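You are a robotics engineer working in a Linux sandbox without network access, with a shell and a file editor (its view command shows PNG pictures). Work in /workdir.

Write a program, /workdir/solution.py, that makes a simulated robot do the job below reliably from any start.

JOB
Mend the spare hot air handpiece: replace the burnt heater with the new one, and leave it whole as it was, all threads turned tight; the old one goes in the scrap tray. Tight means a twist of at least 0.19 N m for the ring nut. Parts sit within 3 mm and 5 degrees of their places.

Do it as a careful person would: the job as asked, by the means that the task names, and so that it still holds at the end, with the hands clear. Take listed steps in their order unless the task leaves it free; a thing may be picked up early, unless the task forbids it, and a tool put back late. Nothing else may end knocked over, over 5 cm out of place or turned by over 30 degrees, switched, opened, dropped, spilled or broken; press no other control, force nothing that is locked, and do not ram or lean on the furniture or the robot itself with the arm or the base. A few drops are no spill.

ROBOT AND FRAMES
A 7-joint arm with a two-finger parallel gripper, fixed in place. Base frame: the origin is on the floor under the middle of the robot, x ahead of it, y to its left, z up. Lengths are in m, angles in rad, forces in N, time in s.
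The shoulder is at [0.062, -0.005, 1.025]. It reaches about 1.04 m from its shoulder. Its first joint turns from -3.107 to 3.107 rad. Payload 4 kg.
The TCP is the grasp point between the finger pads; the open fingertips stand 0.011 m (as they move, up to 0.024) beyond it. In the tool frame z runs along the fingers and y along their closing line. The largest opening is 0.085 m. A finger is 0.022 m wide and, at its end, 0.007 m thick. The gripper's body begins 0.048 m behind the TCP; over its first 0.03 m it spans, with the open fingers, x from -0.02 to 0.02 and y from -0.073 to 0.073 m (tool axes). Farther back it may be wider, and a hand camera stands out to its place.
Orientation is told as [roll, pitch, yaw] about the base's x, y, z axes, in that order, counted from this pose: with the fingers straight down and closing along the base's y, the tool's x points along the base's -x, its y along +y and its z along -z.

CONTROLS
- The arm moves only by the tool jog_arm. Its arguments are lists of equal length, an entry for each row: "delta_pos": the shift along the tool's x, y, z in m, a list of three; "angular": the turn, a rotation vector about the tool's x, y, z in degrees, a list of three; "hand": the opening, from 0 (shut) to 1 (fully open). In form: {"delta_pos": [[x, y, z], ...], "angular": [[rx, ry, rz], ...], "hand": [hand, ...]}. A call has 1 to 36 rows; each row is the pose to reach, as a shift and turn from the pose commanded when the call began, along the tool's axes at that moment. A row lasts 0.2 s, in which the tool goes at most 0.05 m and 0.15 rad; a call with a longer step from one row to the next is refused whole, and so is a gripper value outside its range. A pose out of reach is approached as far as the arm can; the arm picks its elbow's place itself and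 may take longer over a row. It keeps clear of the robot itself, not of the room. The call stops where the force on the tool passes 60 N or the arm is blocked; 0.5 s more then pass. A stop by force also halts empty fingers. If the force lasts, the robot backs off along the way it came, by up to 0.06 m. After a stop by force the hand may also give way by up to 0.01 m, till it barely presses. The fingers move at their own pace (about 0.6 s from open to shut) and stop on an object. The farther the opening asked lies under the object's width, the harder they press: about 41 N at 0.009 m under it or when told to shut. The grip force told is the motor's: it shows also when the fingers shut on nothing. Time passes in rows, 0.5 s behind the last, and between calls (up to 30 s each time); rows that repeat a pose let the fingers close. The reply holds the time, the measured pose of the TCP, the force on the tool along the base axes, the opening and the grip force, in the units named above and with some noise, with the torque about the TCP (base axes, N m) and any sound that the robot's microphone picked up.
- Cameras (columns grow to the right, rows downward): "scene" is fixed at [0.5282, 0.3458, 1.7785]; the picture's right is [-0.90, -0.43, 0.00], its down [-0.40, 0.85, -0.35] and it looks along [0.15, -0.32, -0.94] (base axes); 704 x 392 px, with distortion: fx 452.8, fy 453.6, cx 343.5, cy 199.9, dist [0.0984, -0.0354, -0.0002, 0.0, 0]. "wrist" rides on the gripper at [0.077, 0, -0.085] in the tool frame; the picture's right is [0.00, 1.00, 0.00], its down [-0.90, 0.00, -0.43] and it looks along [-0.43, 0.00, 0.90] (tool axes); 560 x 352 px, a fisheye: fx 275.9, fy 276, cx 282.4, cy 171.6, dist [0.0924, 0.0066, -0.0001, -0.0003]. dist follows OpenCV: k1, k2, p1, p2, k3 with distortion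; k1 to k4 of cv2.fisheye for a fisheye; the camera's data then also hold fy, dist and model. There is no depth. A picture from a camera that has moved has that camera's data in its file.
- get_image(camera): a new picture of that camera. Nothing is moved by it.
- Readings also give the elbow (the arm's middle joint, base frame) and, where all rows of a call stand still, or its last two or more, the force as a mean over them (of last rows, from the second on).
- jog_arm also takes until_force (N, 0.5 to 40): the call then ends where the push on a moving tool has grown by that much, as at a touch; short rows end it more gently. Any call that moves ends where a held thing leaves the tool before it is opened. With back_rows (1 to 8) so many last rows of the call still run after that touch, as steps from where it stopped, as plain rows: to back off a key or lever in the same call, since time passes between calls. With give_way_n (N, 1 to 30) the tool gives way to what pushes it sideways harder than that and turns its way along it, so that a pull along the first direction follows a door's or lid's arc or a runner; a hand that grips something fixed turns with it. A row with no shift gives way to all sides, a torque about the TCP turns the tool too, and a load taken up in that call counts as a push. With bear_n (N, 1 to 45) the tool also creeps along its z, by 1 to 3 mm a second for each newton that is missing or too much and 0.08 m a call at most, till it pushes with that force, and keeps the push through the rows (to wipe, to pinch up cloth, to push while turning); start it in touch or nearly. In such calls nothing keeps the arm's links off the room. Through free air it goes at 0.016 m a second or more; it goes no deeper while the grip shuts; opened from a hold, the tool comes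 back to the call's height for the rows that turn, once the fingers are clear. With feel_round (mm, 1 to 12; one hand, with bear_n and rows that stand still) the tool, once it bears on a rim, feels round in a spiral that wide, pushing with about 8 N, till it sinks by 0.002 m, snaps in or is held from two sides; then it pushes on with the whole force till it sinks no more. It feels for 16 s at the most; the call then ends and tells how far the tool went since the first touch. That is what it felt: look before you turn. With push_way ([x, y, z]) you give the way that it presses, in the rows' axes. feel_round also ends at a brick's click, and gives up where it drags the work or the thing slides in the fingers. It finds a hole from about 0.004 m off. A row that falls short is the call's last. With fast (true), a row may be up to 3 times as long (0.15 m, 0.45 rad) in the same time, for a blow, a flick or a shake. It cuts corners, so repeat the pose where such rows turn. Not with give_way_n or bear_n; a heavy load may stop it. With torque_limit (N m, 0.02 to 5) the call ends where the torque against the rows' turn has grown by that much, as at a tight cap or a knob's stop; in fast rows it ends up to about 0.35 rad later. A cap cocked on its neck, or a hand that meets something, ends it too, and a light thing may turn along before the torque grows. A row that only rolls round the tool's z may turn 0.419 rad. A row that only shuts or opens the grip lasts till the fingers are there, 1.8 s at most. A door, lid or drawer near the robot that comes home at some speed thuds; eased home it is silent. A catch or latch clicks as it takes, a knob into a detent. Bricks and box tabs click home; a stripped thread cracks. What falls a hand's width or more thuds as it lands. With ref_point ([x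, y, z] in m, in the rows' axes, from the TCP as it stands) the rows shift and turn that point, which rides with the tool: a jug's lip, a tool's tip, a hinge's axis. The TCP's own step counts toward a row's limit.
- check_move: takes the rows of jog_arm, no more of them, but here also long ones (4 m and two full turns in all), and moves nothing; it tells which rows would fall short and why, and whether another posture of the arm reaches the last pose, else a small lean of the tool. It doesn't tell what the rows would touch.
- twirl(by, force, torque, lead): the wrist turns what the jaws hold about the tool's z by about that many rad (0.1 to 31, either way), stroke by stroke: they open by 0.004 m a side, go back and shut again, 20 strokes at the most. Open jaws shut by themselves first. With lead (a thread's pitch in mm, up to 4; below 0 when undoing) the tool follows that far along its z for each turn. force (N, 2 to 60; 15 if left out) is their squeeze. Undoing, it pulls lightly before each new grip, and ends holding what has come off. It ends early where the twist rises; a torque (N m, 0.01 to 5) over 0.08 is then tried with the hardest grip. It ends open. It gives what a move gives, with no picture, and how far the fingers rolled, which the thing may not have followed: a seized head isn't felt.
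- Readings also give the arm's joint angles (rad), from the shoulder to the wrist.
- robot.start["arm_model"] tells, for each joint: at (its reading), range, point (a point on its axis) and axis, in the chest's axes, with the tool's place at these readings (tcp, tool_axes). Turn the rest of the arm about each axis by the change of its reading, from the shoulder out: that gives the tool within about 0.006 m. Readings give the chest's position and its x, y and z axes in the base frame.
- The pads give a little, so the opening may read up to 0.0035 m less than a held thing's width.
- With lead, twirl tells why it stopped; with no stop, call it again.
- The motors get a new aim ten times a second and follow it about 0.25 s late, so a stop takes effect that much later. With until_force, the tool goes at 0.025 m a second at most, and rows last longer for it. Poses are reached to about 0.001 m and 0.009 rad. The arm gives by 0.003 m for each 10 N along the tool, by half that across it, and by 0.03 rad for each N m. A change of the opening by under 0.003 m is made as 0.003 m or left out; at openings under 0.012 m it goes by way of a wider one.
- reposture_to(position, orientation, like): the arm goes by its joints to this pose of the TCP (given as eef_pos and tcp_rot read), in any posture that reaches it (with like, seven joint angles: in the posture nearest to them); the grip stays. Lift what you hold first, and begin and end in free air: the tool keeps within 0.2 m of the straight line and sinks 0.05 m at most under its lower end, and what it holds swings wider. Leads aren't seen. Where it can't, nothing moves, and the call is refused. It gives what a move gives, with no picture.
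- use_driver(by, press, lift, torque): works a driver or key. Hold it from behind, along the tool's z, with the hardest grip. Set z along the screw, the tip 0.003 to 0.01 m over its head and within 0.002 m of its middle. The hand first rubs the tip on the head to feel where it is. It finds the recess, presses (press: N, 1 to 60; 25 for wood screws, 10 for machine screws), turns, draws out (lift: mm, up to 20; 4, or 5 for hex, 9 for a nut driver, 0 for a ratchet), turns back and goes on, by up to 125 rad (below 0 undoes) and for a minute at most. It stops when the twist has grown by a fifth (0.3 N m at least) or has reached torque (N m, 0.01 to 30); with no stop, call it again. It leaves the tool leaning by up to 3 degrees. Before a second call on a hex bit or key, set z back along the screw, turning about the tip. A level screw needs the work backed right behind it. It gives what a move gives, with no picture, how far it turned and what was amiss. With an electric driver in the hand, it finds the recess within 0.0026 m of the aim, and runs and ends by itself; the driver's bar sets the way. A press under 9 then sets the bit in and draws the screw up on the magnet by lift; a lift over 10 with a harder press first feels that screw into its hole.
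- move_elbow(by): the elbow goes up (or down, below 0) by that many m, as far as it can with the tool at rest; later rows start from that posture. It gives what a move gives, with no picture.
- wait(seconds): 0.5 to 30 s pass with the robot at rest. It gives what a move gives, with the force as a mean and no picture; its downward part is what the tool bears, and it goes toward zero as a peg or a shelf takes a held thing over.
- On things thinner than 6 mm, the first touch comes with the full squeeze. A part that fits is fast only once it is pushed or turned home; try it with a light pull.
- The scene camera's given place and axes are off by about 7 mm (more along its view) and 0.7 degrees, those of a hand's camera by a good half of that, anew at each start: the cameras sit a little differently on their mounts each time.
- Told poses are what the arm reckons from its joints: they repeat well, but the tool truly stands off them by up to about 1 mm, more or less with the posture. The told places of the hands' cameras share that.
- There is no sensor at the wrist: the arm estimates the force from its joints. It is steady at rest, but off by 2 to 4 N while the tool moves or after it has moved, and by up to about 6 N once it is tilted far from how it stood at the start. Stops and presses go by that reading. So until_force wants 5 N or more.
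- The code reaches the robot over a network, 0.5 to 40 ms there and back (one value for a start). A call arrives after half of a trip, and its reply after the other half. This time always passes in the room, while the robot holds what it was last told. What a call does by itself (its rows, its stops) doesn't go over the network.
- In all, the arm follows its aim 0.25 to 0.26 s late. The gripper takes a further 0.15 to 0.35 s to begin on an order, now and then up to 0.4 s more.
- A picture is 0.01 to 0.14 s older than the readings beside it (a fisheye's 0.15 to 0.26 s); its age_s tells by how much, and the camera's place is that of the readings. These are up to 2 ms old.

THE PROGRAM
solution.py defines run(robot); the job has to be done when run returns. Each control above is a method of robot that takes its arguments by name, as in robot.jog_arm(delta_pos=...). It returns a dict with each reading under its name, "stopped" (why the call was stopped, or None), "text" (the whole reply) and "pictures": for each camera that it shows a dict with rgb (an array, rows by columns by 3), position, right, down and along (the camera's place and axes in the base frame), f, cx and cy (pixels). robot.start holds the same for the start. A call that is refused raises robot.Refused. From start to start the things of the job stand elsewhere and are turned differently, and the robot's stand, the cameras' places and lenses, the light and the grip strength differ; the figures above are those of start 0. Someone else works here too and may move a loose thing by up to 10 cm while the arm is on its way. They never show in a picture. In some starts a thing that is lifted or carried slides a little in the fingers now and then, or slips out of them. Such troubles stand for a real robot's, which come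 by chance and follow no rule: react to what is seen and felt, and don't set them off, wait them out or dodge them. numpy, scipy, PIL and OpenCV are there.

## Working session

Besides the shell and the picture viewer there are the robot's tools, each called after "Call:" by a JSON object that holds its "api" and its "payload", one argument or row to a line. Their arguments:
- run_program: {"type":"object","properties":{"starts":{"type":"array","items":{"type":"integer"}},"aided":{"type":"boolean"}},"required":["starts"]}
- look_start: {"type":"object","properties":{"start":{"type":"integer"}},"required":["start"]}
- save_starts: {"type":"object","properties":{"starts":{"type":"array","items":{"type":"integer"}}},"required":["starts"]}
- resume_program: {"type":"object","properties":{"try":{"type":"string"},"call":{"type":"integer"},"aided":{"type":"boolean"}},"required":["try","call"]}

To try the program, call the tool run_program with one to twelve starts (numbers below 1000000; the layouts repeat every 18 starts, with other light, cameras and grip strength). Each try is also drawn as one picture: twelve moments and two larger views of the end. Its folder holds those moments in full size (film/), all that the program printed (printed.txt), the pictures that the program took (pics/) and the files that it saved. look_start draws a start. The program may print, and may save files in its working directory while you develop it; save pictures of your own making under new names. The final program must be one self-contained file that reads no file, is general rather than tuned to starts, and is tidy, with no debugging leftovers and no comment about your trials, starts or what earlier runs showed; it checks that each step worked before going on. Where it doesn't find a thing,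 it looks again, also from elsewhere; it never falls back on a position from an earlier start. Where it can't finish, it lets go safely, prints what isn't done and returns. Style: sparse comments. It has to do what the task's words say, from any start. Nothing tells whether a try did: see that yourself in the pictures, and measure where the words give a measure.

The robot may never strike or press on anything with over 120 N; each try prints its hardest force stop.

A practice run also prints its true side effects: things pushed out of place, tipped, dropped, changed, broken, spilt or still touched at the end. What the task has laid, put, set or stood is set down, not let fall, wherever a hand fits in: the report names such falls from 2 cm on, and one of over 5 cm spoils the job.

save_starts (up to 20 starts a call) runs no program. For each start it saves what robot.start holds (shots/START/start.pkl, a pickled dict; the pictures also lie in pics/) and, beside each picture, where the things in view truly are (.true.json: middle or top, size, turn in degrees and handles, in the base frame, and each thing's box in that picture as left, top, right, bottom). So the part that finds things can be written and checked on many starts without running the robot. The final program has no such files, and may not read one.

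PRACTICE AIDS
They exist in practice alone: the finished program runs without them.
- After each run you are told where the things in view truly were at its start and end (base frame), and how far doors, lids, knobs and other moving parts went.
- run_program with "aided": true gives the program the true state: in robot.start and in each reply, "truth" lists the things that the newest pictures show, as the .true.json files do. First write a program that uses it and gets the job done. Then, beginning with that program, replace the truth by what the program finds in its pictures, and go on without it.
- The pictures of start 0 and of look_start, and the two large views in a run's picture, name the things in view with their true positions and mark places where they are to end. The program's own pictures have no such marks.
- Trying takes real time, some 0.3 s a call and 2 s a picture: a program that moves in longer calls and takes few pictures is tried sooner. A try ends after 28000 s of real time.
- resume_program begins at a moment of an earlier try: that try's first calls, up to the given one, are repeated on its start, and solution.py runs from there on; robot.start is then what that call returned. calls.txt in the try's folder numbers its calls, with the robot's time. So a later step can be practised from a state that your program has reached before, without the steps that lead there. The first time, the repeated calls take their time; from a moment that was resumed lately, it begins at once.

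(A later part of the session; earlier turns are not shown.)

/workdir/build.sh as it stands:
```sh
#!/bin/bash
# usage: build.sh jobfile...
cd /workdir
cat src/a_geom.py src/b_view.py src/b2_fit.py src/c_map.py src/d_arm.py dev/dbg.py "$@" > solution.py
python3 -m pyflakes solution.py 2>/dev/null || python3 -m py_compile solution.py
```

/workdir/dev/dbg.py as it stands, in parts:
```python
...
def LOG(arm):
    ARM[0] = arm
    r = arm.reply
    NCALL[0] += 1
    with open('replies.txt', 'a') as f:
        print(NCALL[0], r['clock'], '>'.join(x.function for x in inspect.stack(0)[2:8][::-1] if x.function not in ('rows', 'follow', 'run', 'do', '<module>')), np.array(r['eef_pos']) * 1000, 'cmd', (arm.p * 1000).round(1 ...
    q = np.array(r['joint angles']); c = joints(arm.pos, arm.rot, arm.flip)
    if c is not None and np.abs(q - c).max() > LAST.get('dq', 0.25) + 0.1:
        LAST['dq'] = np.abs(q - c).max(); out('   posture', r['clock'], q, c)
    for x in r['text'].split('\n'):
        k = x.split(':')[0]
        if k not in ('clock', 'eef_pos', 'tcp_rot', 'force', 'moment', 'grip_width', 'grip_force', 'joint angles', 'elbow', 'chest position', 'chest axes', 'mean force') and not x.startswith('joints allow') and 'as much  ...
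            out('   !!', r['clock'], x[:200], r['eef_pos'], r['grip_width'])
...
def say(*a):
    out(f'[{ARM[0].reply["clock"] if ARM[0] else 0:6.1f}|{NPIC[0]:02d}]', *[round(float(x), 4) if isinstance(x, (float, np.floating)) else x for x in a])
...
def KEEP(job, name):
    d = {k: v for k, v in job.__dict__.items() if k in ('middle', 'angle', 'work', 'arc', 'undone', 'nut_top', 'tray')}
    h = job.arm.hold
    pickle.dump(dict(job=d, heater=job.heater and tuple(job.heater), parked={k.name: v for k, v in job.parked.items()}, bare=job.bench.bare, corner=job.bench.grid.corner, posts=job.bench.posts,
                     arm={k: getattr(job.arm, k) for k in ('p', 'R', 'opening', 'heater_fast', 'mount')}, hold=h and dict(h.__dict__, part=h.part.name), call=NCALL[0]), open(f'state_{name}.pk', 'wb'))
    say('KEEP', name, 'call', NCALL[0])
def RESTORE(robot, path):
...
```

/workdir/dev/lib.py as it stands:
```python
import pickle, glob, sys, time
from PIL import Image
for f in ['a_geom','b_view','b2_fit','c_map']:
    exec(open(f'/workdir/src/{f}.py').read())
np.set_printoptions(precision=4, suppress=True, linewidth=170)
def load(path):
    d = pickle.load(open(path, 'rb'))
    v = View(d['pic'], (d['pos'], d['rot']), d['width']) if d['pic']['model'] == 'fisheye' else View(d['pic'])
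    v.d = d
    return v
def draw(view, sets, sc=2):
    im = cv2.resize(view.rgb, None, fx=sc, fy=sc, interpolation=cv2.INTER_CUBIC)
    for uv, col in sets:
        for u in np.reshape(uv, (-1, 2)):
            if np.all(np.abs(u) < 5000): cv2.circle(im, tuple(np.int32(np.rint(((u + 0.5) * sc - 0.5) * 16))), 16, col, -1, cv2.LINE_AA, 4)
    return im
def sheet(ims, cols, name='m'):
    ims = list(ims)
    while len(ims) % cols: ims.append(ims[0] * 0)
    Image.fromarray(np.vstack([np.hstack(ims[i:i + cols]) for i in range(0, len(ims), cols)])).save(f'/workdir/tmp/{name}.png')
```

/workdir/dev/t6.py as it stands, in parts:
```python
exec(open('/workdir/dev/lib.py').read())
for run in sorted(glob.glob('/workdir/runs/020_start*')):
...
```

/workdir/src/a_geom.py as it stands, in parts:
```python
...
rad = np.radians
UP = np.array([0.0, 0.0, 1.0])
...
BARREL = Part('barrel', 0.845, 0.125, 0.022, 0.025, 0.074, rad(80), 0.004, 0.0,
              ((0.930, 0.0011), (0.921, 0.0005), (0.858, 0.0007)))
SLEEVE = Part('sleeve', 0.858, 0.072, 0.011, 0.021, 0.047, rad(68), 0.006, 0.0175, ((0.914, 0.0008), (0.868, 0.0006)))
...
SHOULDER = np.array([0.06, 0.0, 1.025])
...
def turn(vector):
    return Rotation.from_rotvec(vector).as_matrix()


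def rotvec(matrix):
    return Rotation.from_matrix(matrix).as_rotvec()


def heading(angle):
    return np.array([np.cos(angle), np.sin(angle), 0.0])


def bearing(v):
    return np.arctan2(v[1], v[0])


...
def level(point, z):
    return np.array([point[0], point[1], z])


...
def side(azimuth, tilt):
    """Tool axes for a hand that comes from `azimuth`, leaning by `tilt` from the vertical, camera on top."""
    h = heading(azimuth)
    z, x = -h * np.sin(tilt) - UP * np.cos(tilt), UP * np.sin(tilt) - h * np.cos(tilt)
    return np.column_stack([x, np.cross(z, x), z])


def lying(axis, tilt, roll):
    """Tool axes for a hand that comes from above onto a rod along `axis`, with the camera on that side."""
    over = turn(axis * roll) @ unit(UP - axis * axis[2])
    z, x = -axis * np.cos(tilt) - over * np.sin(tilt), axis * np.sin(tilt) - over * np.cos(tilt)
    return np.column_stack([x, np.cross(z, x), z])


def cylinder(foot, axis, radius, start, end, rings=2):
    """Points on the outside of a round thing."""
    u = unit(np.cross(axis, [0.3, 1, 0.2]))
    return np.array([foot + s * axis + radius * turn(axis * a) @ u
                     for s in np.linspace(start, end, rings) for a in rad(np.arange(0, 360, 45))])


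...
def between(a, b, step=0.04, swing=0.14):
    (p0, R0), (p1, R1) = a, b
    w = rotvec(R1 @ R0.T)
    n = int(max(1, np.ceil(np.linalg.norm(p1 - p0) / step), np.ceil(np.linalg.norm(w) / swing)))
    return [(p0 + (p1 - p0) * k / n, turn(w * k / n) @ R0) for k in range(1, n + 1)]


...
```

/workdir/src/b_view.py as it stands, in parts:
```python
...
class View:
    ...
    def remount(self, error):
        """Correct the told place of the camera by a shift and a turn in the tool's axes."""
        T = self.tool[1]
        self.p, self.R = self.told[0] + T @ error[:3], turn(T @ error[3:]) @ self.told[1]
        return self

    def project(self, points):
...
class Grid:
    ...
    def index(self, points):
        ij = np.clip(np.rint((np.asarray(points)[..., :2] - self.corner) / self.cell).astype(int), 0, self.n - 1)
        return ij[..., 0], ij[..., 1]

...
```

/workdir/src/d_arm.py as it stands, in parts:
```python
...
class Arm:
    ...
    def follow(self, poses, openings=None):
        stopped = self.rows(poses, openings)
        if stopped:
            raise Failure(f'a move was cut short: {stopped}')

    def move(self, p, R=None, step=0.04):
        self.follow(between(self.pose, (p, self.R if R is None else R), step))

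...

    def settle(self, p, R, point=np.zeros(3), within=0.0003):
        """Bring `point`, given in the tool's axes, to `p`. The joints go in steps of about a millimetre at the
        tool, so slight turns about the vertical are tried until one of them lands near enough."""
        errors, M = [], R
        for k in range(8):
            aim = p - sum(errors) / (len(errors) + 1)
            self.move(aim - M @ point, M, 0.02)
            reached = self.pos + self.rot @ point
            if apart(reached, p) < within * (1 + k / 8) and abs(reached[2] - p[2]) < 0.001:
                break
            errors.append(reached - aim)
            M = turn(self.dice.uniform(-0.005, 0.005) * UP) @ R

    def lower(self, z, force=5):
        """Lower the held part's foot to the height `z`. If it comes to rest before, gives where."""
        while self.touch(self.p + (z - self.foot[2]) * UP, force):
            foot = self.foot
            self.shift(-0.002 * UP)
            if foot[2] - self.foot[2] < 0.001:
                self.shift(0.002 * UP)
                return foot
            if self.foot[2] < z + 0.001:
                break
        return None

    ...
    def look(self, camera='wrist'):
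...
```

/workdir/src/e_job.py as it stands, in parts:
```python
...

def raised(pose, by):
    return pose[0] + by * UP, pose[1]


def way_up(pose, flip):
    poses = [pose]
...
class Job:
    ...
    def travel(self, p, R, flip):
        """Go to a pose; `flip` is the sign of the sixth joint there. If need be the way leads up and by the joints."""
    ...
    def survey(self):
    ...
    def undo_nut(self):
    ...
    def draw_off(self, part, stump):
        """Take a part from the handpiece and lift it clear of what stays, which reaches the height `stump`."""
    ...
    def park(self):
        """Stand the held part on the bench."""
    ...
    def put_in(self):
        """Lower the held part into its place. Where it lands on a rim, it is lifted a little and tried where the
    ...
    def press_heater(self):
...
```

```bash
cd /workdir && sed -i "s/r\['grip_width'\], r\['grip_force'\], 'stopped'/r['grip_width'], r['grip_force'], 'q', r['joint angles'], 'stopped'/" dev/dbg.py && cat > dev/x4.py <<'EOF'

def run(robot):
    job = Job(robot); arm = job.arm
    job.survey(); job.undo_nut(); KEEP(job, 'nut')
    job.draw_off(BARREL, 0.93); job.park(); KEEP(job, 'barrel')
EOF
./build.sh src/e_job.py dev/x4.py
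```

```text
(no output)
```

Call:
{"api": "run_program", "payload": {
  "starts": [36,41,46,52],
  "aided": true
}}

```text
start 36: the program ran to its end; ended at 181 s after 75 calls; force stops 0; side effects: none; picture: runs/027_start36/film.png
truly, at the start (base frame, m): steel barrel middle [0.701, -0.057, 0.896], turned -135.0 degrees; heat guard middle [0.701, -0.057, 0.879], turned -135.0 degrees; new heater middle [0.831, 0.002, 0.749], turned -107.0 degrees; ring nut middle [0.701, -0.057, 0.849], turned -135.0 degrees; air nozzle middle [0.701, -0.057, 0.953], turned -135.0 degrees; scrap top [0.754, 0.154, 0.744], turned -113.0 degrees
truly, at the end (base frame, m): mica sleeve middle [0.701, -0.057, 0.89], turned -135.0 degrees; air guide middle [0.701, -0.057, 0.923], turned -135.0 degrees; steel barrel middle [0.6, -0.137, 0.791], turned -144.0 degrees; heat guard middle [0.6, -0.136, 0.783], turned -55.0 degrees; new heater middle [0.831, 0.002, 0.749], turned -107.0 degrees; ring nut middle [0.601, -0.136, 0.752], turned -54.0 degrees; air nozzle middle [0.6, -0.137, 0.848], turned -144.0 degrees; burnt heater middle [0.701, -0.057, 0.88], turned -135.0 degrees; scrap top [0.754, 0.154, 0.744], turned -113.0 degrees; scrap tray middle [0.754, 0.154, 0.755], turned -113.0 degrees; leaflet middle [0.817, -0.267, 0.873], turned -144.0 degrees; heater stand middle [0.856, 0.07, 0.748], turned -135.0 degrees

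start 41: the program ran to its end; ended at 187 s after 79 calls; force stops 0; side effects: none; picture: runs/027_start41/film.png
truly, at the start (base frame, m): steel barrel middle [0.665, 0.049, 0.896], turned -135.0 degrees; heat guard middle [0.665, 0.049, 0.879], turned -135.0 degrees; new heater middle [0.798, 0.07, 0.749], turned 57.0 degrees; ring nut middle [0.665, 0.049, 0.849], turned -135.0 degrees; air nozzle middle [0.665, 0.049, 0.953], turned -135.0 degrees; scrap top [0.711, 0.221, 0.744], turned -140.0 degrees
truly, at the end (base frame, m): mica sleeve middle [0.664, 0.048, 0.89], turned -135.0 degrees; air guide middle [0.664, 0.048, 0.923], turned -134.0 degrees; steel barrel middle [0.564, -0.033, 0.791], turned -141.0 degrees; heat guard middle [0.565, -0.033, 0.783], turned -109.0 degrees; new heater middle [0.798, 0.07, 0.749], turned 57.0 degrees; ring nut middle [0.565, -0.033, 0.752], turned -109.0 degrees; air nozzle middle [0.564, -0.033, 0.848], turned -141.0 degrees; burnt heater middle [0.665, 0.049, 0.88], turned -135.0 degrees; scrap top [0.711, 0.221, 0.744], turned -140.0 degrees; scrap tray middle [0.711, 0.221, 0.755], turned -140.0 degrees; heater stand middle [0.821, 0.176, 0.748], turned -135.0 degrees; leaflet middle [0.896, -0.082, 0.873], turned -140.0 degrees

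start 46: the program ran to its end; ended at 189 s after 78 calls; force stops 0; side effects: none; picture: runs/027_start46/film.png
truly, at the start (base frame, m): steel barrel middle [0.63, -0.057, 0.896], turned -135.0 degrees; heat guard middle [0.63, -0.057, 0.879], turned -135.0 degrees; new heater middle [0.863, -0.02, 0.749], turned -100.0 degrees; ring nut middle [0.63, -0.057, 0.849], turned -135.0 degrees; air nozzle middle [0.63, -0.057, 0.953], turned -135.0 degrees; scrap top [0.653, 0.157, 0.744], turned -143.0 degrees; scrap tray middle [0.653, 0.157, 0.755], turned -143.0 degrees
truly, at the end (base frame, m): mica sleeve middle [0.63, -0.057, 0.89], turned -135.0 degrees; air guide middle [0.63, -0.057, 0.923], turned -135.0 degrees; steel barrel middle [0.531, -0.137, 0.791], turned -145.0 degrees; heat guard middle [0.53, -0.137, 0.783], turned -92.0 degrees; new heater middle [0.863, -0.02, 0.749], turned -100.0 degrees; ring nut middle [0.53, -0.137, 0.752], turned -92.0 degrees; air nozzle middle [0.531, -0.137, 0.848], turned -145.0 degrees; burnt heater middle [0.63, -0.057, 0.88], turned -135.0 degrees; scrap top [0.653, 0.157, 0.744], turned -143.0 degrees; scrap tray middle [0.653, 0.157, 0.755], turned -143.0 degrees; heater stand middle [0.786, 0.07, 0.748], turned -135.0 degrees; leaflet middle [0.843, -0.252, 0.873], turned -134.0 degrees

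start 52: the program ran to its end; ended at 187 s after 80 calls; force stops 0; side effects: none; picture: runs/027_start52/film.png
truly, at the start (base frame, m): steel barrel middle [0.665, -0.022, 0.896], turned -135.0 degrees; heat guard middle [0.665, -0.022, 0.879], turned -135.0 degrees; new heater middle [0.783, 0.209, 0.749], turned 30.0 degrees; ring nut middle [0.665, -0.022, 0.849], turned -135.0 degrees; air nozzle middle [0.665, -0.022, 0.953], turned -135.0 degrees; scrap top [0.644, 0.209, 0.744], turned -134.0 degrees
truly, at the end (base frame, m): mica sleeve middle [0.665, -0.022, 0.89], turned -135.0 degrees; air guide middle [0.665, -0.021, 0.923], turned -135.0 degrees; steel barrel middle [0.565, -0.1, 0.791], turned -143.0 degrees; heat guard middle [0.564, -0.101, 0.783], turned -99.0 degrees; new heater middle [0.783, 0.209, 0.749], turned 30.0 degrees; ring nut middle [0.565, -0.1, 0.752], turned -100.0 degrees; air nozzle middle [0.565, -0.1, 0.848], turned -143.0 degrees; burnt heater middle [0.665, -0.022, 0.88], turned -135.0 degrees; scrap top [0.644, 0.209, 0.744], turned -134.0 degrees; scrap tray middle [0.644, 0.209, 0.755], turned -134.0 degrees; heater stand middle [0.821, 0.106, 0.748], turned -135.0 degrees; leaflet middle [0.858, -0.154, 0.873], turned -147.0 degrees
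```

```bash
cd /workdir && for s in 36 41 46 52; do echo == $s; grep -E "heard|posture|centre|KEEP|held|SLID|FAIL" runs/027_start$s/log.txt | cut -c1-160;  grep -E "draw_off" runs/027_start$s/replies.txt | sed 's/ M \[[^]]*\]//; s/draw_off>//' | cut -c1-200; done
```

```text
== 36
   posture 21.2 [-0.225  0.12  -0.461  1.719 -1.557  0.4    0.213] [ 0.1857  0.0964  0.      1.7308 -1.5946  0.4567  0.2089]
[  48.7|05] centre [ 0.7015 -0.0544  0.74  ] [0.1512 1.3874]
[  64.9|05] centre [ 0.7015 -0.0543  0.74  ] [-0.0243  0.1266]
[  98.4|05] centre [ 0.7014 -0.0543  0.74  ] [-0.063  -0.0261]
[ 150.9|05] centre [ 0.7014 -0.0542  0.74  ] [-0.001   0.0331]
[ 154.3|05] KEEP nut call 53
[ 163.7|06] SLID take steel barrel [-0.   1.9  2.2] tilt -0.0 0.024
[ 169.4|07] SLID draw_off steel barrel [-0.1  1.4  2.1] tilt -0.1 0.024
[ 173.3|08] SLID park steel barrel [0.4 1.1 2. ] tilt -0.1 0.024
[ 180.9|09] KEEP barrel call 75
54 155.4 take>fingers [626.8 -54.5 856.7] cmd [627.8 -54.3 857.2] F [-0.8, 1.6, -1.6] 0.0605 0.0 q [-0.525, 0.93, -0.449, 2.358, 0.065, -1.176, 0.398] 
55 158.2 take>travel [664.1  10.  918.8] cmd [627.8 -54.3 857.2] F [-1.4, -2.9, 1.2] 0.0605 0.1 q [0.288, 1.1, -0.442, 1.538, -1.438, -1.744, 0.565] 
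56 159.5 take>settle>move [698.8 -51.2 919.1] cmd [664.4   9.8 919.7] F [-2.8, -2.9, 0.4] 0.0605 0.1 q [0.187, 1.089, -0.386, 1.527, -1.358, -1.632, 0.602] 
57 160.2 take>settle>move [699.6 -50.4 919.7] cmd [699.4 -50.8 919.7] F [-1.9, -2.9, 1.2] 0.0605 0.1 q [0.188, 1.089, -0.387, 1.525, -1.358, -1.632, 0.606] 
58 160.9 take>settle>move [699.5 -50.5 919.4] cmd [699.7 -50.7 920. ] F [-1.9, -2.8, 1.2] 0.0605 0.0 q [0.188, 1.089, -0.387, 1.525, -1.358, -1.632, 0.604] 
59 162.7 take>close_on>fingers [699.5 -50.5 919.4] cmd [699.7 -50.8 920. ] F [-1.8, -3.0, 1.2] 0.024 30.7 q [0.188, 1.089, -0.387, 1.525, -1.358, -1.632, 0.604] 
60 163.7 _run_code>take>look [699.5 -50.5 919.4] cmd [699.7 -50.8 920. ] F [-1.8, -2.9, 1.2] 0.024 30.8 q [0.188, 1.089, -0.387, 1.525, -1.358, -1.632, 0.604] 
62 165.3 move [698.5 -50.3 931.5] cmd [699.7 -50.8 920. ] F [-1.3, -2.9, -0.3] 0.024 30.7 q [0.176, 1.07, -0.408, 1.531, -1.354, -1.646, 0.623] 
63 168.4 move [ 698.9  -50.4 1027.7] cmd [699.3 -50.6 931.4] F [-1.4, -3.9, -0.4] 0.024 30.7 q [0.168, 0.888, -0.424, 1.525, -1.41, -1.623, 0.798] 
64 169.4 _run_module_as_main>_run_code>look [ 699.1  -50.8 1027.5] cmd [ 699.3  -50.6 1028.4] F [-2.0, -2.9, -0.1] 0.024 31.1 q [0.168, 0.888, -0.422, 1.525, -1.408, -1.623, 0.798] 
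== 41
   posture 20.1 [ 0.014  0.12  -0.415  1.705 -1.529  0.398  0.138] [ 0.3831  0.1008  0.      1.7158 -1.5685  0.4525  0.141 ]
[  47.2|05] centre [0.6651 0.0493 0.74  ] [-0.8795  0.0497]
[  63.5|05] centre [0.6652 0.0494 0.74  ] [0.0523 0.0616]
[  96.1|05] centre [0.6652 0.0494 0.74  ] [0.0512 0.0683]
   !! 155.2 heard: pop [0.6605, 0.0486, 0.8622] 0.0425
   !! 155.9 heard: snap [0.6608, 0.0486, 0.8606] 0.0425
[ 155.9|05] centre [0.6652 0.0494 0.74  ] [-0.028  -0.0705]
[ 159.4|05] KEEP nut call 55
[ 169.9|06] held take steel barrel [-0.   0.3  0.2] tilt 0.6 0.0248
[ 175.5|07] held draw_off steel barrel [-0.3  0.4  0.8] tilt -0.4 0.0248
[ 179.3|08] held park steel barrel [-0.1  0.1  0.3] tilt -0.3 0.0248
[ 187.2|09] KEEP barrel call 79
56 160.3 take>fingers [591.   54.3 858.3] cmd [591.9  56.3 856.9] F [1.3, -1.1, -0.9] 0.0605 0.0 q [0.194, 0.874, -0.152, 2.452, -0.41, -1.346, 0.042] 
57 162.7 take>travel [616.9 105.7 920.8] cmd [591.9  56.3 856.9] F [1.0, -0.8, 0.5] 0.0605 0.1 q [0.635, 1.014, -0.187, 1.66, -1.618, -1.583, 0.473] 
58 163.9 take>settle>move [661.3  50.1 920.8] cmd [618.  106.3 919.7] F [1.1, -1.9, 0.2] 0.0605 0.0 q [0.527, 1.009, -0.133, 1.663, -1.518, -1.48, 0.49] 
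59 164.7 take>settle>move [661.8  52.4 919.9] cmd [662.7  52.4 919.7] F [0.7, -2.0, 0.3] 0.0605 0.1 q [0.531, 1.011, -0.133, 1.658, -1.518, -1.48, 0.492] 
60 165.3 take>settle>move [661.8  52.2 919.8] cmd [663.4  53.5 919.1] F [0.7, -2.0, 0.3] 0.0605 0.1 q [0.529, 1.011, -0.133, 1.658, -1.518, -1.48, 0.492] 
61 166.1 take>settle>move [662.8  52.9 920. ] cmd [663.7  53.5 919.1] F [0.8, -2.1, -0.6] 0.0605 0.1 q [0.529, 1.012, -0.133, 1.655, -1.52, -1.48, 0.496] 
62 166.8 take>settle>move [662.8  52.8 919.9] cmd [663.9  53.6 919. ] F [0.6, -2.0, -0.7] 0.0605 0.1 q [0.529, 1.012, -0.133, 1.655, -1.52, -1.48, 0.496] 
63 168.9 take>close_on>fingers [663.2  51.8 919.7] cmd [663.9  53.5 919. ] F [-0.2, -2.6, -0.9] 0.0248 32.7 q [0.529, 1.016, -0.133, 1.644, -1.527, -1.484, 0.501] 
64 169.9 _run_code>take>look [663.2  51.9 919.7] cmd [663.9  53.5 919. ] F [-0.4, -2.5, -0.7] 0.0248 32.5 q [0.529, 1.016, -0.133, 1.644, -1.527, -1.484, 0.501] 
66 171.4 move [662.2  51.1 932.2] cmd [663.9  53.5 919. ] F [0.6, -0.2, -3.4] 0.0248 32.4 q [0.525, 0.983, -0.134, 1.669, -1.52, -1.475, 0.508] 
67 174.5 move [ 661.9   51.4 1030.4] cmd [663.2  51.8 931.7] F [1.5, -2.2, -0.3] 0.0248 33.5 q [0.511, 0.792, -0.159, 1.658, -1.559, -1.485, 0.714] 
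68 175.5 _run_module_as_main>_run_code>look [ 661.9   51.4 1030. ] cmd [ 663.2   51.8 1028.7] F [1.4, -2.1, -0.5] 0.0248 32.8 q [0.513, 0.792, -0.157, 1.658, -1.559, -1.485, 0.712] 
== 46
[  46.8|05] centre [ 0.6302 -0.0577  0.74  ] [-0.707   0.1502]
[  62.9|05] centre [ 0.6303 -0.0576  0.74  ] [0.0377 0.1129]
[  94.5|05] centre [ 0.6302 -0.0576  0.74  ] [-0.0454  0.0685]
[ 161.1|05] centre [ 0.6302 -0.0575  0.74  ] [-0.0224  0.0772]
[ 164.4|05] KEEP nut call 57
[ 172.3|06] held take steel barrel [-0.  -0.3 -0. ] tilt -0.1 0.0241
[ 178.0|07] held draw_off steel barrel [-0.1  0.2 -0.9] tilt -0.1 0.0241
[ 181.9|08] held park steel barrel [ 0.1  0.1 -0.1] tilt -0.3 0.0241
[ 189.1|09] KEEP barrel call 78
58 165.5 take>fingers [564.3 -25.1 856.8] cmd [563.9 -25.5 856.9] F [-0.3, 0.7, 3.0] 0.0601 0.0 q [0.367, 0.864, 0.003, 2.436, -0.771, -1.244, -0.124] 
59 167.6 take>travel [594.6   6.8 919.1] cmd [563.9 -25.5 856.9] F [1.6, 1.8, 3.8] 0.0601 0.1 q [0.634, 0.97, 0.033, 1.759, -1.752, -1.426, 0.414] 
60 168.9 take>settle>move [628.4 -54.6 919. ] cmd [594.1   7.1 919.7] F [2.1, 1.4, 3.4] 0.0601 0.1 q [0.524, 0.97, 0.091, 1.772, -1.639, -1.326, 0.412] 
61 169.6 take>settle>move [628.3 -54.1 919.2] cmd [628.3 -54.  919.7] F [2.0, 1.2, 3.0] 0.0601 0.0 q [0.525, 0.969, 0.089, 1.772, -1.639, -1.326, 0.41] 
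62 171.3 take>close_on>fingers [628.8 -53.8 919.4] cmd [628.2 -53.8 920. ] F [1.8, 0.9, 3.0] 0.0241 35.9 q [0.524, 0.969, 0.091, 1.77, -1.639, -1.326, 0.414] 
63 172.3 _run_code>take>look [628.8 -53.8 919.4] cmd [628.2 -53.8 920. ] F [1.8, 0.9, 3.1] 0.0241 35.7 q [0.524, 0.969, 0.091, 1.77, -1.639, -1.326, 0.414] 
65 173.8 move [628.6 -54.1 930.9] cmd [628.2 -53.8 920. ] F [-0.3, 0.1, 1.8] 0.0241 35.6 q [0.524, 0.944, 0.091, 1.773, -1.642, -1.328, 0.435] 
66 176.9 move [ 628.7  -54.5 1028.2] cmd [628.3 -54.1 931.4] F [0.5, 0.9, 3.0] 0.0241 35.8 q [0.525, 0.738, 0.093, 1.768, -1.674, -1.347, 0.648] 
67 178.0 _run_module_as_main>_run_code>look [ 628.7  -54.3 1027.5] cmd [ 628.3  -54.1 1028.4] F [0.6, 0.9, 3.1] 0.0241 36.3 q [0.525, 0.74, 0.094, 1.768, -1.674, -1.347, 0.648] 
== 52
   posture 19.7 [-0.115  0.115 -0.403  1.712 -1.532  0.396  0.141] [ 0.2463  0.0973  0.      1.7225 -1.5697  0.4456  0.1441]
[  46.4|05] centre [ 0.6655 -0.0221  0.74  ] [ 0.4468 -0.2709]
[  60.9|05] centre [ 0.6655 -0.0221  0.74  ] [ 0.0172 -0.0105]
[  91.5|05] centre [ 0.6655 -0.0221  0.74  ] [-0.0107 -0.033 ]
[ 157.9|05] centre [ 0.6655 -0.0221  0.74  ] [-0.0121  0.0083]
[ 161.0|05] KEEP nut call 57
[ 170.4|06] held take steel barrel [0.  0.1 0.1] tilt -0.0 0.0245
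[ 175.9|07] held draw_off steel barrel [ 0.2 -0.4 -0.4] tilt -0.1 0.0245
[ 179.7|08] held park steel barrel [ 0.2 -0.1 -0.8] tilt -0.4 0.0245
[ 187.1|09] KEEP barrel call 80
58 162.1 take>fingers [594.5   0.8 856.3] cmd [595.1  -0.5 856.9] F [-0.3, -1.4, -0.4] 0.0605 0.0 q [0.208, 0.869, -0.12, 2.405, -0.59, -1.293, 0.003] 
59 164.3 take>travel [625.1  40.9 919. ] cmd [595.1  -0.5 856.9] F [0.7, -1.6, 0.2] 0.0605 0.0 q [0.602, 1.0, -0.054, 1.67, -1.679, -1.48, 0.471] 
60 165.6 take>settle>move [663.  -18.7 918.2] cmd [625.3  40.  919.7] F [-0.2, -0.1, -0.3] 0.0605 0.1 q [0.494, 1.0, 0.0, 1.67, -1.58, -1.379, 0.48] 
61 166.3 take>settle>move [662.6 -18.2 919.3] cmd [663.3 -18.8 919.7] F [1.7, 0.3, -0.5] 0.0605 0.1 q [0.496, 0.997, 0.0, 1.672, -1.58, -1.379, 0.48] 
62 167.0 take>settle>move [662.6 -18.1 919.1] cmd [663.5 -18.8 920.4] F [1.7, 0.2, -0.5] 0.0605 0.0 q [0.496, 0.997, 0.0, 1.672, -1.58, -1.379, 0.48] 
63 167.7 take>settle>move [663.4 -18.7 919.1] cmd [663.8 -19.  920.6] F [0.6, -1.8, -0.4] 0.0605 0.0 q [0.494, 1.002, 0.0, 1.66, -1.587, -1.382, 0.489] 
64 169.4 take>close_on>fingers [663.7 -18.4 919.6] cmd [664.  -19.2 920.7] F [-0.6, -0.5, -0.4] 0.0245 40.5 q [0.494, 1.0, 0.0, 1.658, -1.588, -1.382, 0.49] 
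65 170.4 _run_code>take>look [663.8 -18.4 919.6] cmd [664.  -19.2 920.7] F [-0.5, -0.6, -0.5] 0.0245 40.5 q [0.494, 1.0, 0.0, 1.658, -1.588, -1.382, 0.49] 
67 171.8 move [663.  -18.3 930. ] cmd [664.  -19.2 920.7] F [0.3, -2.8, -3.3] 0.0245 40.9 q [0.496, 0.976, 0.0, 1.674, -1.583, -1.379, 0.501] 
68 174.9 move [ 662.7  -18.1 1027.6] cmd [663.3 -18.7 931.6] F [0.0, -1.7, -1.9] 0.0245 40.9 q [0.494, 0.782, -0.003, 1.669, -1.621, -1.386, 0.703] 
69 175.9 _run_module_as_main>_run_code>look [ 662.7  -18.2 1027.4] cmd [ 663.3  -18.7 1028.6] F [0.0, -1.7, -1.9] 0.0245 40.7 q [0.494, 0.782, -0.003, 1.669, -1.621, -1.386, 0.703] 
```

```bash
cd /workdir && cat > /tmp/a.py <<'EOF'
exec(open('/workdir/dev/lib.py').read())
ims=[]
for f in ['15_draw_off','24_pick_heater','25_pick_heater','26_put_in','28_study_heater','29_pick_heater','30_pick_heater','31_put_in','35_put_in','40_put_in']:
    v=load(f'runs/024_start41/{f}.pkl'); d=v.d; v.remount(d['mount']); sets=[]
    if d['hold']:
        n,foot,axis=d['hold']; L={'heater':0.068,'sleeve':0.072,'barrel':0.125}[n]
        F=d['pos']+d['rot']@foot; A=d['rot']@axis
        sets=[(v.project(np.array([F,F+A*L])),(255,0,0))]
        if n=='heater': sets+=[(v.project(cylinder(F,A,0.0107,0.0062,0.0095)),(0,0,255)),(v.project(cylinder(F,A,0.008,L,L,1)),(0,0,255))]
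    im=draw(v,sets,3)[270:1056,680:1010].copy(); cv2.putText(im,f,(4,14),0,0.5,(255,0,0),1); ims.append(im)
sheet(ims,5)
EOF
python3 /tmp/a.py
```

```text
(no output)
```

View /workdir/tmp/m.png

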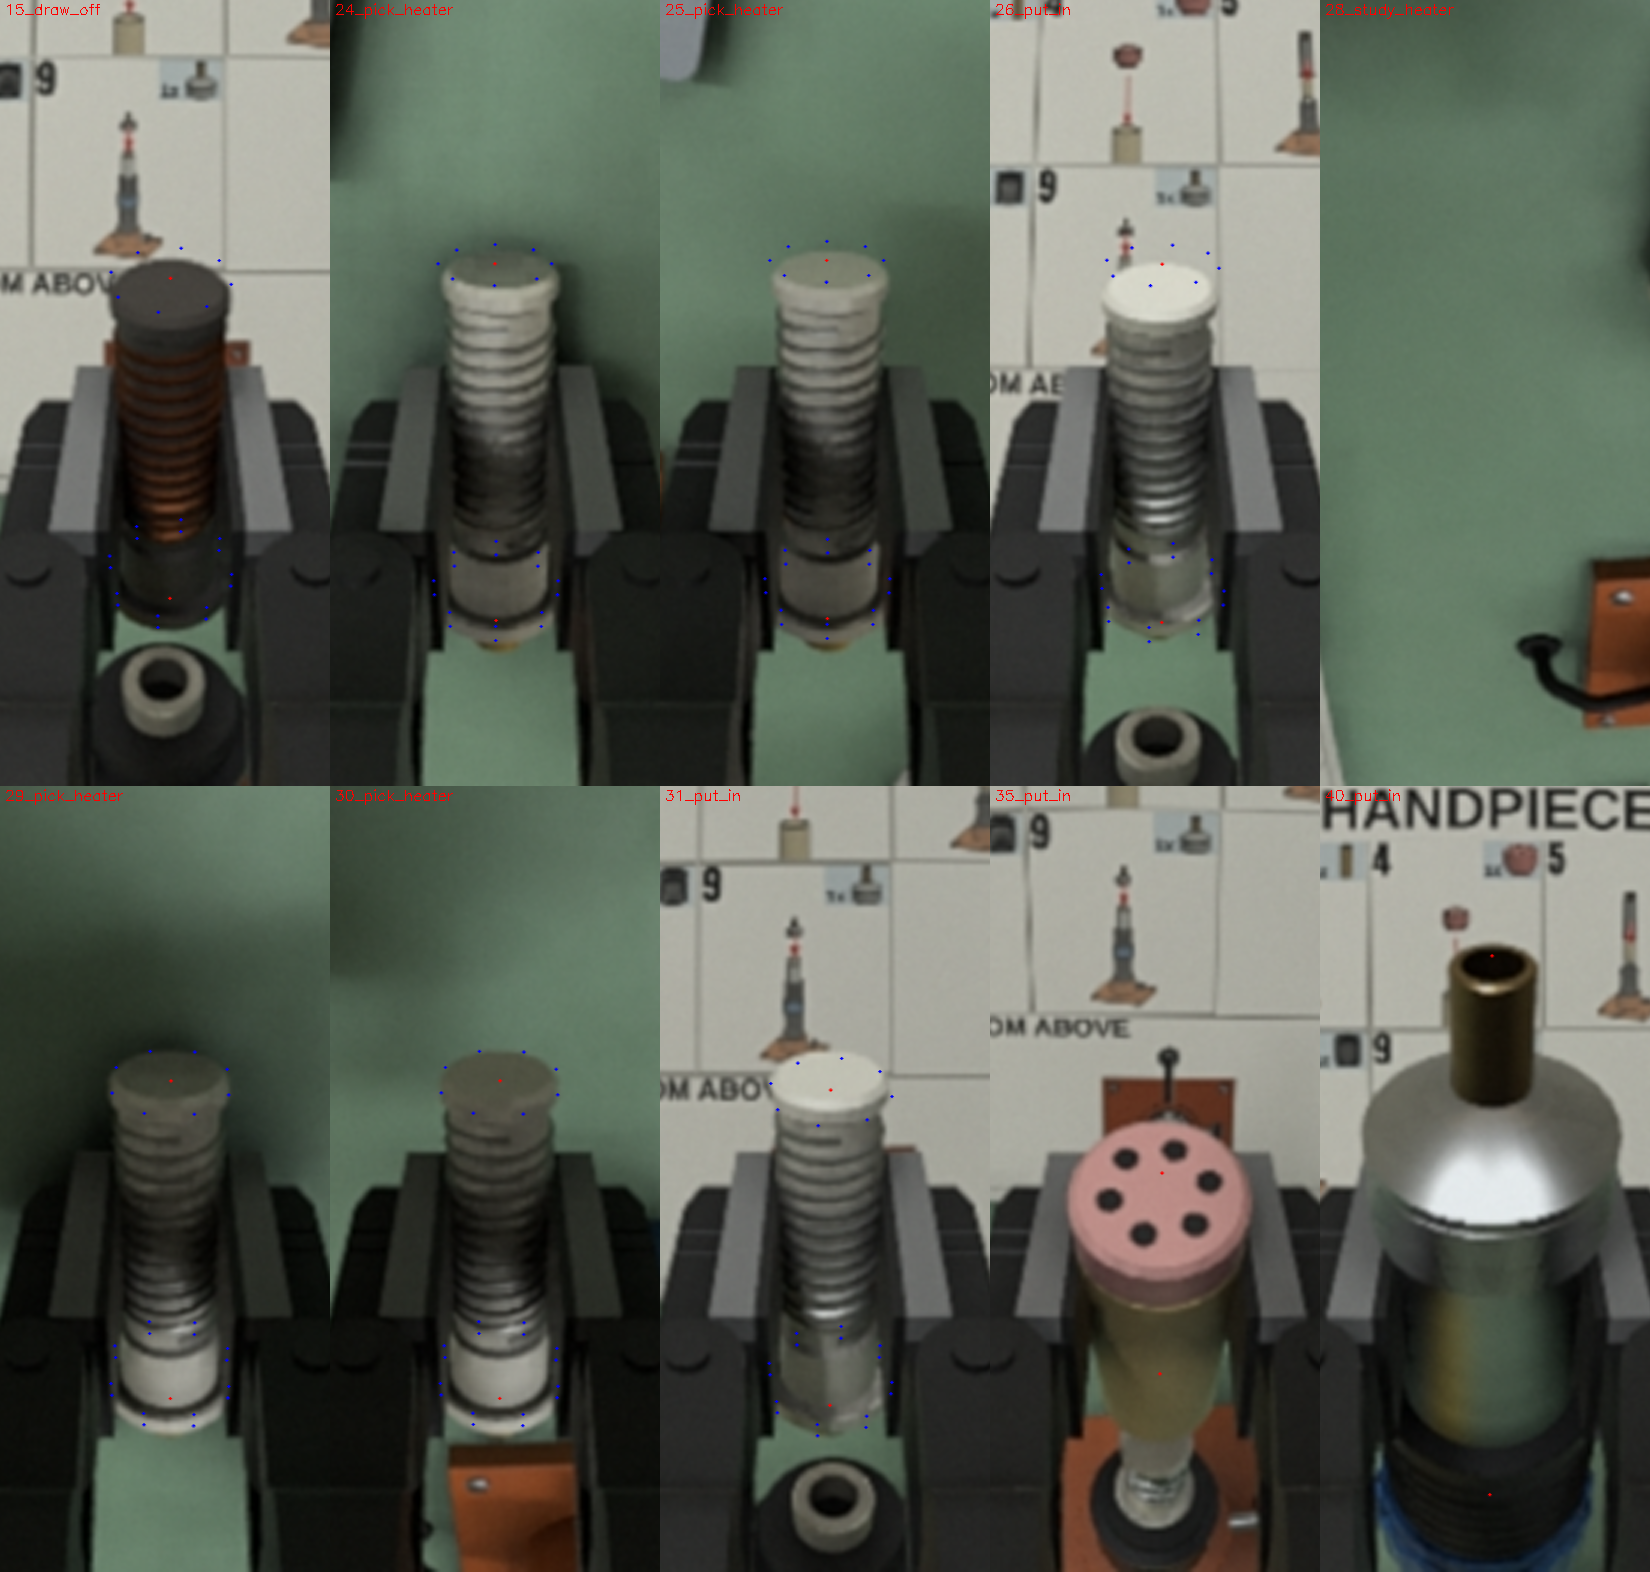

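```bash
cd /workdir && python3 - <<'EOF'
p='src/d_arm.py'; s=open(p).read()
a=s.index('    def settle('); b=s.index('    def lower(')
s=s[:a]+'''    def settle(self, p, R, point=np.zeros(3)):
        """Bring `point`, given in the tool's axes, to `p`, and correct the commanded pose by what is missing.
        The arm does not follow steps of under a millimetre, so each further try comes anew from above."""
        goal = p - R @ point, R
        for k in range(7):
            self.follow(between(self.pose, goal, 0.02) if k == 0 else [raised(goal, 0.0025), goal])
            error = self.pos + self.rot @ point - p
            near = np.hypot(*error[:2]) < 0.00035 * (1 + k / 6) and abs(error[2]) < 0.001
            share = 0.8 if np.linalg.norm(error) > 0.0009 else 0.45
            self.R = turn(rotvec(self.rot @ R.T) * 0.3) @ R
            self.p = p + share * error - self.R @ point
            if near:
                break

'''+s[b:]
open(p,'w').write(s)
p='src/e_job.py'; s=open(p).read()
s=s.replace('''def raised(pose, by):
    return pose[0] + by * UP, pose[1]


''','')
open(p,'w').write(s)
p='src/a_geom.py'; s=open(p).read()
s=s.replace('''def cylinder(''','''def raised(pose, by):
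    return pose[0] + by * UP, pose[1]


def cylinder(''')
open(p,'w').write(s)
EOF
cat > dev/x4.py <<'EOF'

def run(robot):
    global HEATER
    job = RESTORE(robot, '/workdir/runs/027_start41/state_barrel.pk'); arm = job.arm
    def wave(n, big):
        home = arm.pose
        arm.move(level(arm.p, 1.05)); home2 = arm.pose
        for k in range(n):
            arm.move(home2[0] + 0.12 * heading(job.work + k * 2.2) * [1, 1, 0] - [0.05, 0, 0], side(job.work + 0.3 * (-1) ** k, rad(50 if k % 2 else 80)))
            arm.move(*home2); arm.look()
        if big:
            for k in range(3):
                job.travel(np.array([0.6, 0.2, 0.95]), lying(heading(2.3 - k), arm.hold.tilt, 0), 1); arm.look()
            job.travel(*home2, -1); arm.look()
    job.draw_off(SLEEVE, 0.914); wave(8, False); job.park()
    for tilt, reach in ((85, 0.003), (85, 0.015), (62, 0.013)):
        HEATER = HEATER._replace(tilt=rad(tilt), reach=reach)
        say('=====', tilt, reach)
        job.draw_off(HEATER, 0.855); wave(5, True)
        if not job.put_in(): return
        job.press_heater()
EOF
./build.sh src/e_job.py dev/x4.py
```

```text
(no output)
```

Call:
{"api": "resume_program", "payload": {
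  "try": "027_start41",
  "call": 79,
  "aided": true
}}

```text
start 41: the program crashed; ended at 552 s after 323 calls; force stops 0; side effects: hw burnt is still touched; picture: runs/028_start41/film.png
truly, at the start (base frame, m): steel barrel middle [0.665, 0.049, 0.896], turned -135.0 degrees; heat guard middle [0.665, 0.049, 0.879], turned -135.0 degrees; new heater middle [0.798, 0.07, 0.749], turned 57.0 degrees; ring nut middle [0.665, 0.049, 0.849], turned -135.0 degrees; air nozzle middle [0.665, 0.049, 0.953], turned -135.0 degrees; scrap top [0.711, 0.221, 0.744], turned -140.0 degrees
truly, at the end (base frame, m): mica sleeve middle [0.504, 0.05, 0.771], turned -127.0 degrees; air guide middle [0.505, 0.049, 0.805], turned -125.0 degrees; steel barrel middle [0.564, -0.033, 0.791], turned -141.0 degrees; heat guard middle [0.565, -0.033, 0.783], turned -109.0 degrees; new heater middle [0.798, 0.07, 0.749], turned 57.0 degrees; ring nut middle [0.565, -0.033, 0.752], turned -109.0 degrees; air nozzle middle [0.564, -0.033, 0.848], turned -141.0 degrees; burnt heater middle [0.596, 0.188, 0.939], turned -16.0 degrees; scrap top [0.711, 0.221, 0.744], turned -140.0 degrees; scrap tray middle [0.711, 0.221, 0.755], turned -140.0 degrees; heater stand middle [0.821, 0.176, 0.748], turned -135.0 degrees; leaflet middle [0.896, -0.082, 0.873], turned -140.0 degrees
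Traceback (most recent call last):
  File "solution.py", line 1423, in run
    job.draw_off(HEATER, 0.855); wave(5, True)
                                 ~~~~^^^^^^^^^
  File "solution.py", line 1417, in wave
    job.travel(np.array([0.6, 0.2, 0.95]), lying(heading(2.3 - k), arm.hold.tilt, 0), 1); arm.look()
    ~~~~~~~~~~^^^^^^^^^^^^^^^^^^^^^^^^^^^^^^^^^^^^^^^^^^^^^^^^^^^^^^^^^^^^^^^^^^^^^^^^^^
  File "solution.py", line 863, in travel
    raise Failure('the arm finds no way to where it has to go')
<run_path>.Failure: the arm finds no way to where it has to go
```

```bash
cd /workdir && cut -c1-160 runs/028_start41/log.txt; grep -c settle runs/028_start41/replies.txt
```

```text
[ 194.6|01] held take mica sleeve [0.5 0.4 0.1] tilt -0.0 0.0209
[ 199.6|02] held draw_off mica sleeve [ 0.3 -0.1  0.9] tilt -0.0 0.0209
   posture 202.0 [ 0.695  0.606 -0.361  2.047 -1.562 -1.59   0.522] [ 0.9577  0.5675  0.      2.0549 -1.6303 -1.3951  0.5284]
[ 205.2|03] held wave mica sleeve [-0.4  0.2  0.8] tilt -0.3 0.0209
[ 210.3|04] held wave mica sleeve [-0.6  0.1  1. ] tilt -0.1 0.0209
[ 213.5|05] held wave mica sleeve [0.1 0.1 1.2] tilt -0.1 0.0209
[ 218.3|06] held wave mica sleeve [0.3 0.1 0.8] tilt -0.2 0.0209
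[ 222.2|07] held wave mica sleeve [0.2 0.1 1.2] tilt -0.1 0.0209
[ 226.9|08] held wave mica sleeve [0.4 0.  0.3] tilt -0.1 0.0209
[ 231.7|09] held wave mica sleeve [ 0.1  0.1 -0. ] tilt -0.3 0.0205
[ 235.4|10] held wave mica sleeve [0.4 0.1 0.7] tilt -0.2 0.0205
[ 235.4|10] park [0.5052 0.0494 0.74  ] 125.0
[ 239.0|11] held park mica sleeve [ 0.7  0.1 -0.2] tilt -0.1 0.0205
[ 242.6|11] stands [0.5043 0.05   0.7399] [0.5041 0.0501 0.7399] [0.2, -1.2, 0.3]
[ 247.5|12] parked [ 0.76 -0.22 -0.  ] 0.9991 mica sleeve [0.504, 0.05, 0.771] 0
[ 247.5|12] ===== 85 0.003
[ 254.5|13] held take burnt heater [-0.   0.1  0.1] tilt -0.0 0.0151
   !! 256.0 heard: pop [0.6636, 0.0511, 0.8973] 0.0151
[ 258.1|14] held draw_off burnt heater [-0.6 -0.1  0.6] tilt -0.0 0.0151
[ 263.1|15] held wave burnt heater [-0.5  0.9  0.4] tilt -0.3 0.0151
[ 267.1|16] held wave burnt heater [-0.1  0.2  0.1] tilt -0.3 0.0151
[ 270.4|17] held wave burnt heater [-0.1  0.5  0.4] tilt -0.2 0.0151
[ 274.4|18] held wave burnt heater [-0.2 -0.3  0.4] tilt -0.3 0.0151
[ 278.1|19] held wave burnt heater [-0.2  0.1  1.1] tilt -0.2 0.0151
[ 292.6|20] held wave burnt heater [-0.6 -0.1 -0.1] tilt 0.2 0.0151
   posture 295.2 [ 0.604  0.771  0.468  1.075 -0.255  1.4    1.107] [0.3917 0.7504 0.     1.0641 0.0634 1.3778 0.9021]
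[ 296.2|21] held wave burnt heater [-0.7  0.5 -0.2] tilt 0.3 0.0151
   posture 298.7 [ 0.632  0.829  0.656  1.023 -0.456  1.506  0.227] [ 0.3547  0.7806  0.      1.0052 -0.0062  1.4406 -0.0481]
[ 299.7|22] held wave burnt heater [-0.2  0.5  0. ] tilt 0.2 0.0151
[ 314.3|23] SLID wave burnt heater [-0.1 -0.   2.3] tilt 1.7 0.0151
[ 317.0|24] SLID put_in burnt heater [0.3 0.1 1.6] tilt 1.7 0.0151
[ 322.5|24] hop [0. 0.] [  0.3925  -0.0681 854.4056] False
[ 326.5|24] hop [-0.4 -0. ] [ -0.2101  -0.0321 854.3055] False
[ 331.3|24] hop [-0.7  0.1] [ -0.8264   0.1759 854.3911] False
[ 335.2|24] hop [0.7 0.1] [  0.8699   0.0274 854.5049] False
[ 339.1|24] hop [-0.3 -0.5] [ -0.4253  -0.7612 854.1101] False
[ 343.9|24] hop [0.  0.6] [ -0.0625   0.7568 854.4935] False
[ 352.4|24] hop [ 0.6 -0.5] [  0.1086  -0.8469 854.5229] False
[ 359.0|24] hop [-1.1 -0. ] [ -0.8154  -0.0292 854.3956] False
[ 363.8|24] hop [0.9 0.3] [  0.7313   0.4836 854.2978] False
[ 369.6|24] hop [ 1.3 -0.4] [  1.4639  -0.1043 853.8956] False
[ 376.1|24] hop [-1.6 -0.1] [ -1.1047  -0.3091 854.61  ] False
[ 380.9|24] hop [ 0.8 -0.7] [  1.2637  -0.6042 854.015 ] False
[ 387.7|24] hop [-0.9  0.8] [ -0.8265   0.5319 854.389 ] False
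[ 392.4|24] hop [-2.   0.1] [ -2.0277   0.5171 854.4099] False
[ 397.2|24] hop [0.3 0.8] [  0.418    1.0233 854.5944] False
[ 401.1|24] hop [ 0.3 -0.4] [  0.1994  -0.7066 854.5104] False
[ 409.0|24] hop [2.  0.6] [  2.3389   0.3423 847.4053] False
   !! 413.3 heard: snap [0.6628, 0.0524, 0.8855] 0.0151
[ 413.3|24] pressed [-0.8933  1.3919 -0.1064] True
[ 416.3|24] ===== 85 0.015
[ 423.4|25] held take burnt heater [-0.   0.5  0.1] tilt -0.3 0.0155
   !! 424.7 heard: pop [0.655, 0.061, 0.8982] 0.0155
[ 426.8|26] held draw_off burnt heater [-0.2  0.7  0.7] tilt -0.3 0.0151
[ 432.5|27] held wave burnt heater [0.2 0.  0.7] tilt -0.3 0.0151
[ 437.4|28] held wave burnt heater [0.1 0.6 0.9] tilt -0.0 0.0151
[ 441.3|29] held wave burnt heater [0.4 0.4 0.2] tilt -0.3 0.0151
[ 445.5|30] held wave burnt heater [-0.   0.5  1. ] tilt -0.5 0.0151
[ 449.2|31] held wave burnt heater [-0.4  0.5  0.5] tilt -0.3 0.0151
[ 464.0|32] held wave burnt heater [-0.5 -0.5 -0.4] tilt 0.2 0.0151
[ 467.5|33] held wave burnt heater [-0.5 -0.3 -0.3] tilt 0.3 0.0151
[ 471.0|34] held wave burnt heater [-0.2  0.2 -0.3] tilt 0.3 0.0151
[ 485.6|35] held wave burnt heater [0.3 0.4 0.4] tilt -0.2 0.0151
[ 488.3|36] held put_in burnt heater [0.4 0.  0.2] tilt -0.2 0.0151
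[ 494.1|36] hop [0. 0.] [ -0.0309   0.3047 846.9681] False
   !! 498.4 heard: snap [0.6556, 0.0612, 0.8859] 0.0151
[ 498.4|36] pressed [ 0.3895 -0.3248 -0.0249] True
[ 501.4|36] ===== 62 0.013
   !! 509.1 heard: pop [0.6577, 0.0579, 0.8914] 0.0155
[ 509.1|37] held take burnt heater [0.1 0.1 0.1] tilt -0.1 0.0155
[ 512.8|38] held draw_off burnt heater [0.5 0.4 0.1] tilt -0.5 0.0155
[ 517.8|39] held wave burnt heater [ 0.3 -0.1  0.5] tilt -0.4 0.0155
[ 521.4|40] held wave burnt heater [-0.2  0.5  0.6] tilt -0.4 0.0155
[ 525.2|41] held wave burnt heater [-0.1 -0.2  0.2] tilt -0.4 0.0155
[ 529.4|42] held wave burnt heater [ 0.3 -0.1  0.2] tilt -0.2 0.0155
[ 534.1|43] held wave burnt heater [ 0.2 -0.   0.7] tilt -0.1 0.0155
[ 548.8|44] held wave burnt heater [-0.7 -0.7  0.7] tilt -0.1 0.0155
[ 552.3|45] held wave burnt heater [0.1 0.1 0.4] tilt -0.3 0.0155
63
```

```bash
cd /workdir && cat > dev/x4.py <<'EOF'

def run(robot):
    job = Job(robot); arm = job.arm
    job.survey(); job.undo_nut(); KEEP(job, 'nut')
    def wave(n):
        arm.move(level(arm.p, 1.1)); home = arm.pose
        for k in range(n):
            for j in range(2):
                at = level(SHOULDER + 0.5 * heading(bearing(job.middle - SHOULDER) + 0.5 * (-1) ** j), 1.08 + 0.05 * j)
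                arm.move(at, side(bearing(at - SHOULDER) + rad(125), arm.hold.tilt))
            arm.move(*home); arm.look()
    for part in (BARREL, SLEEVE):
        job.draw_off(part, part.rims[0][0]); wave(12); job.park(); KEEP(job, part.name)
EOF
./build.sh src/e_job.py dev/x4.py
```

```text
(no output)
```

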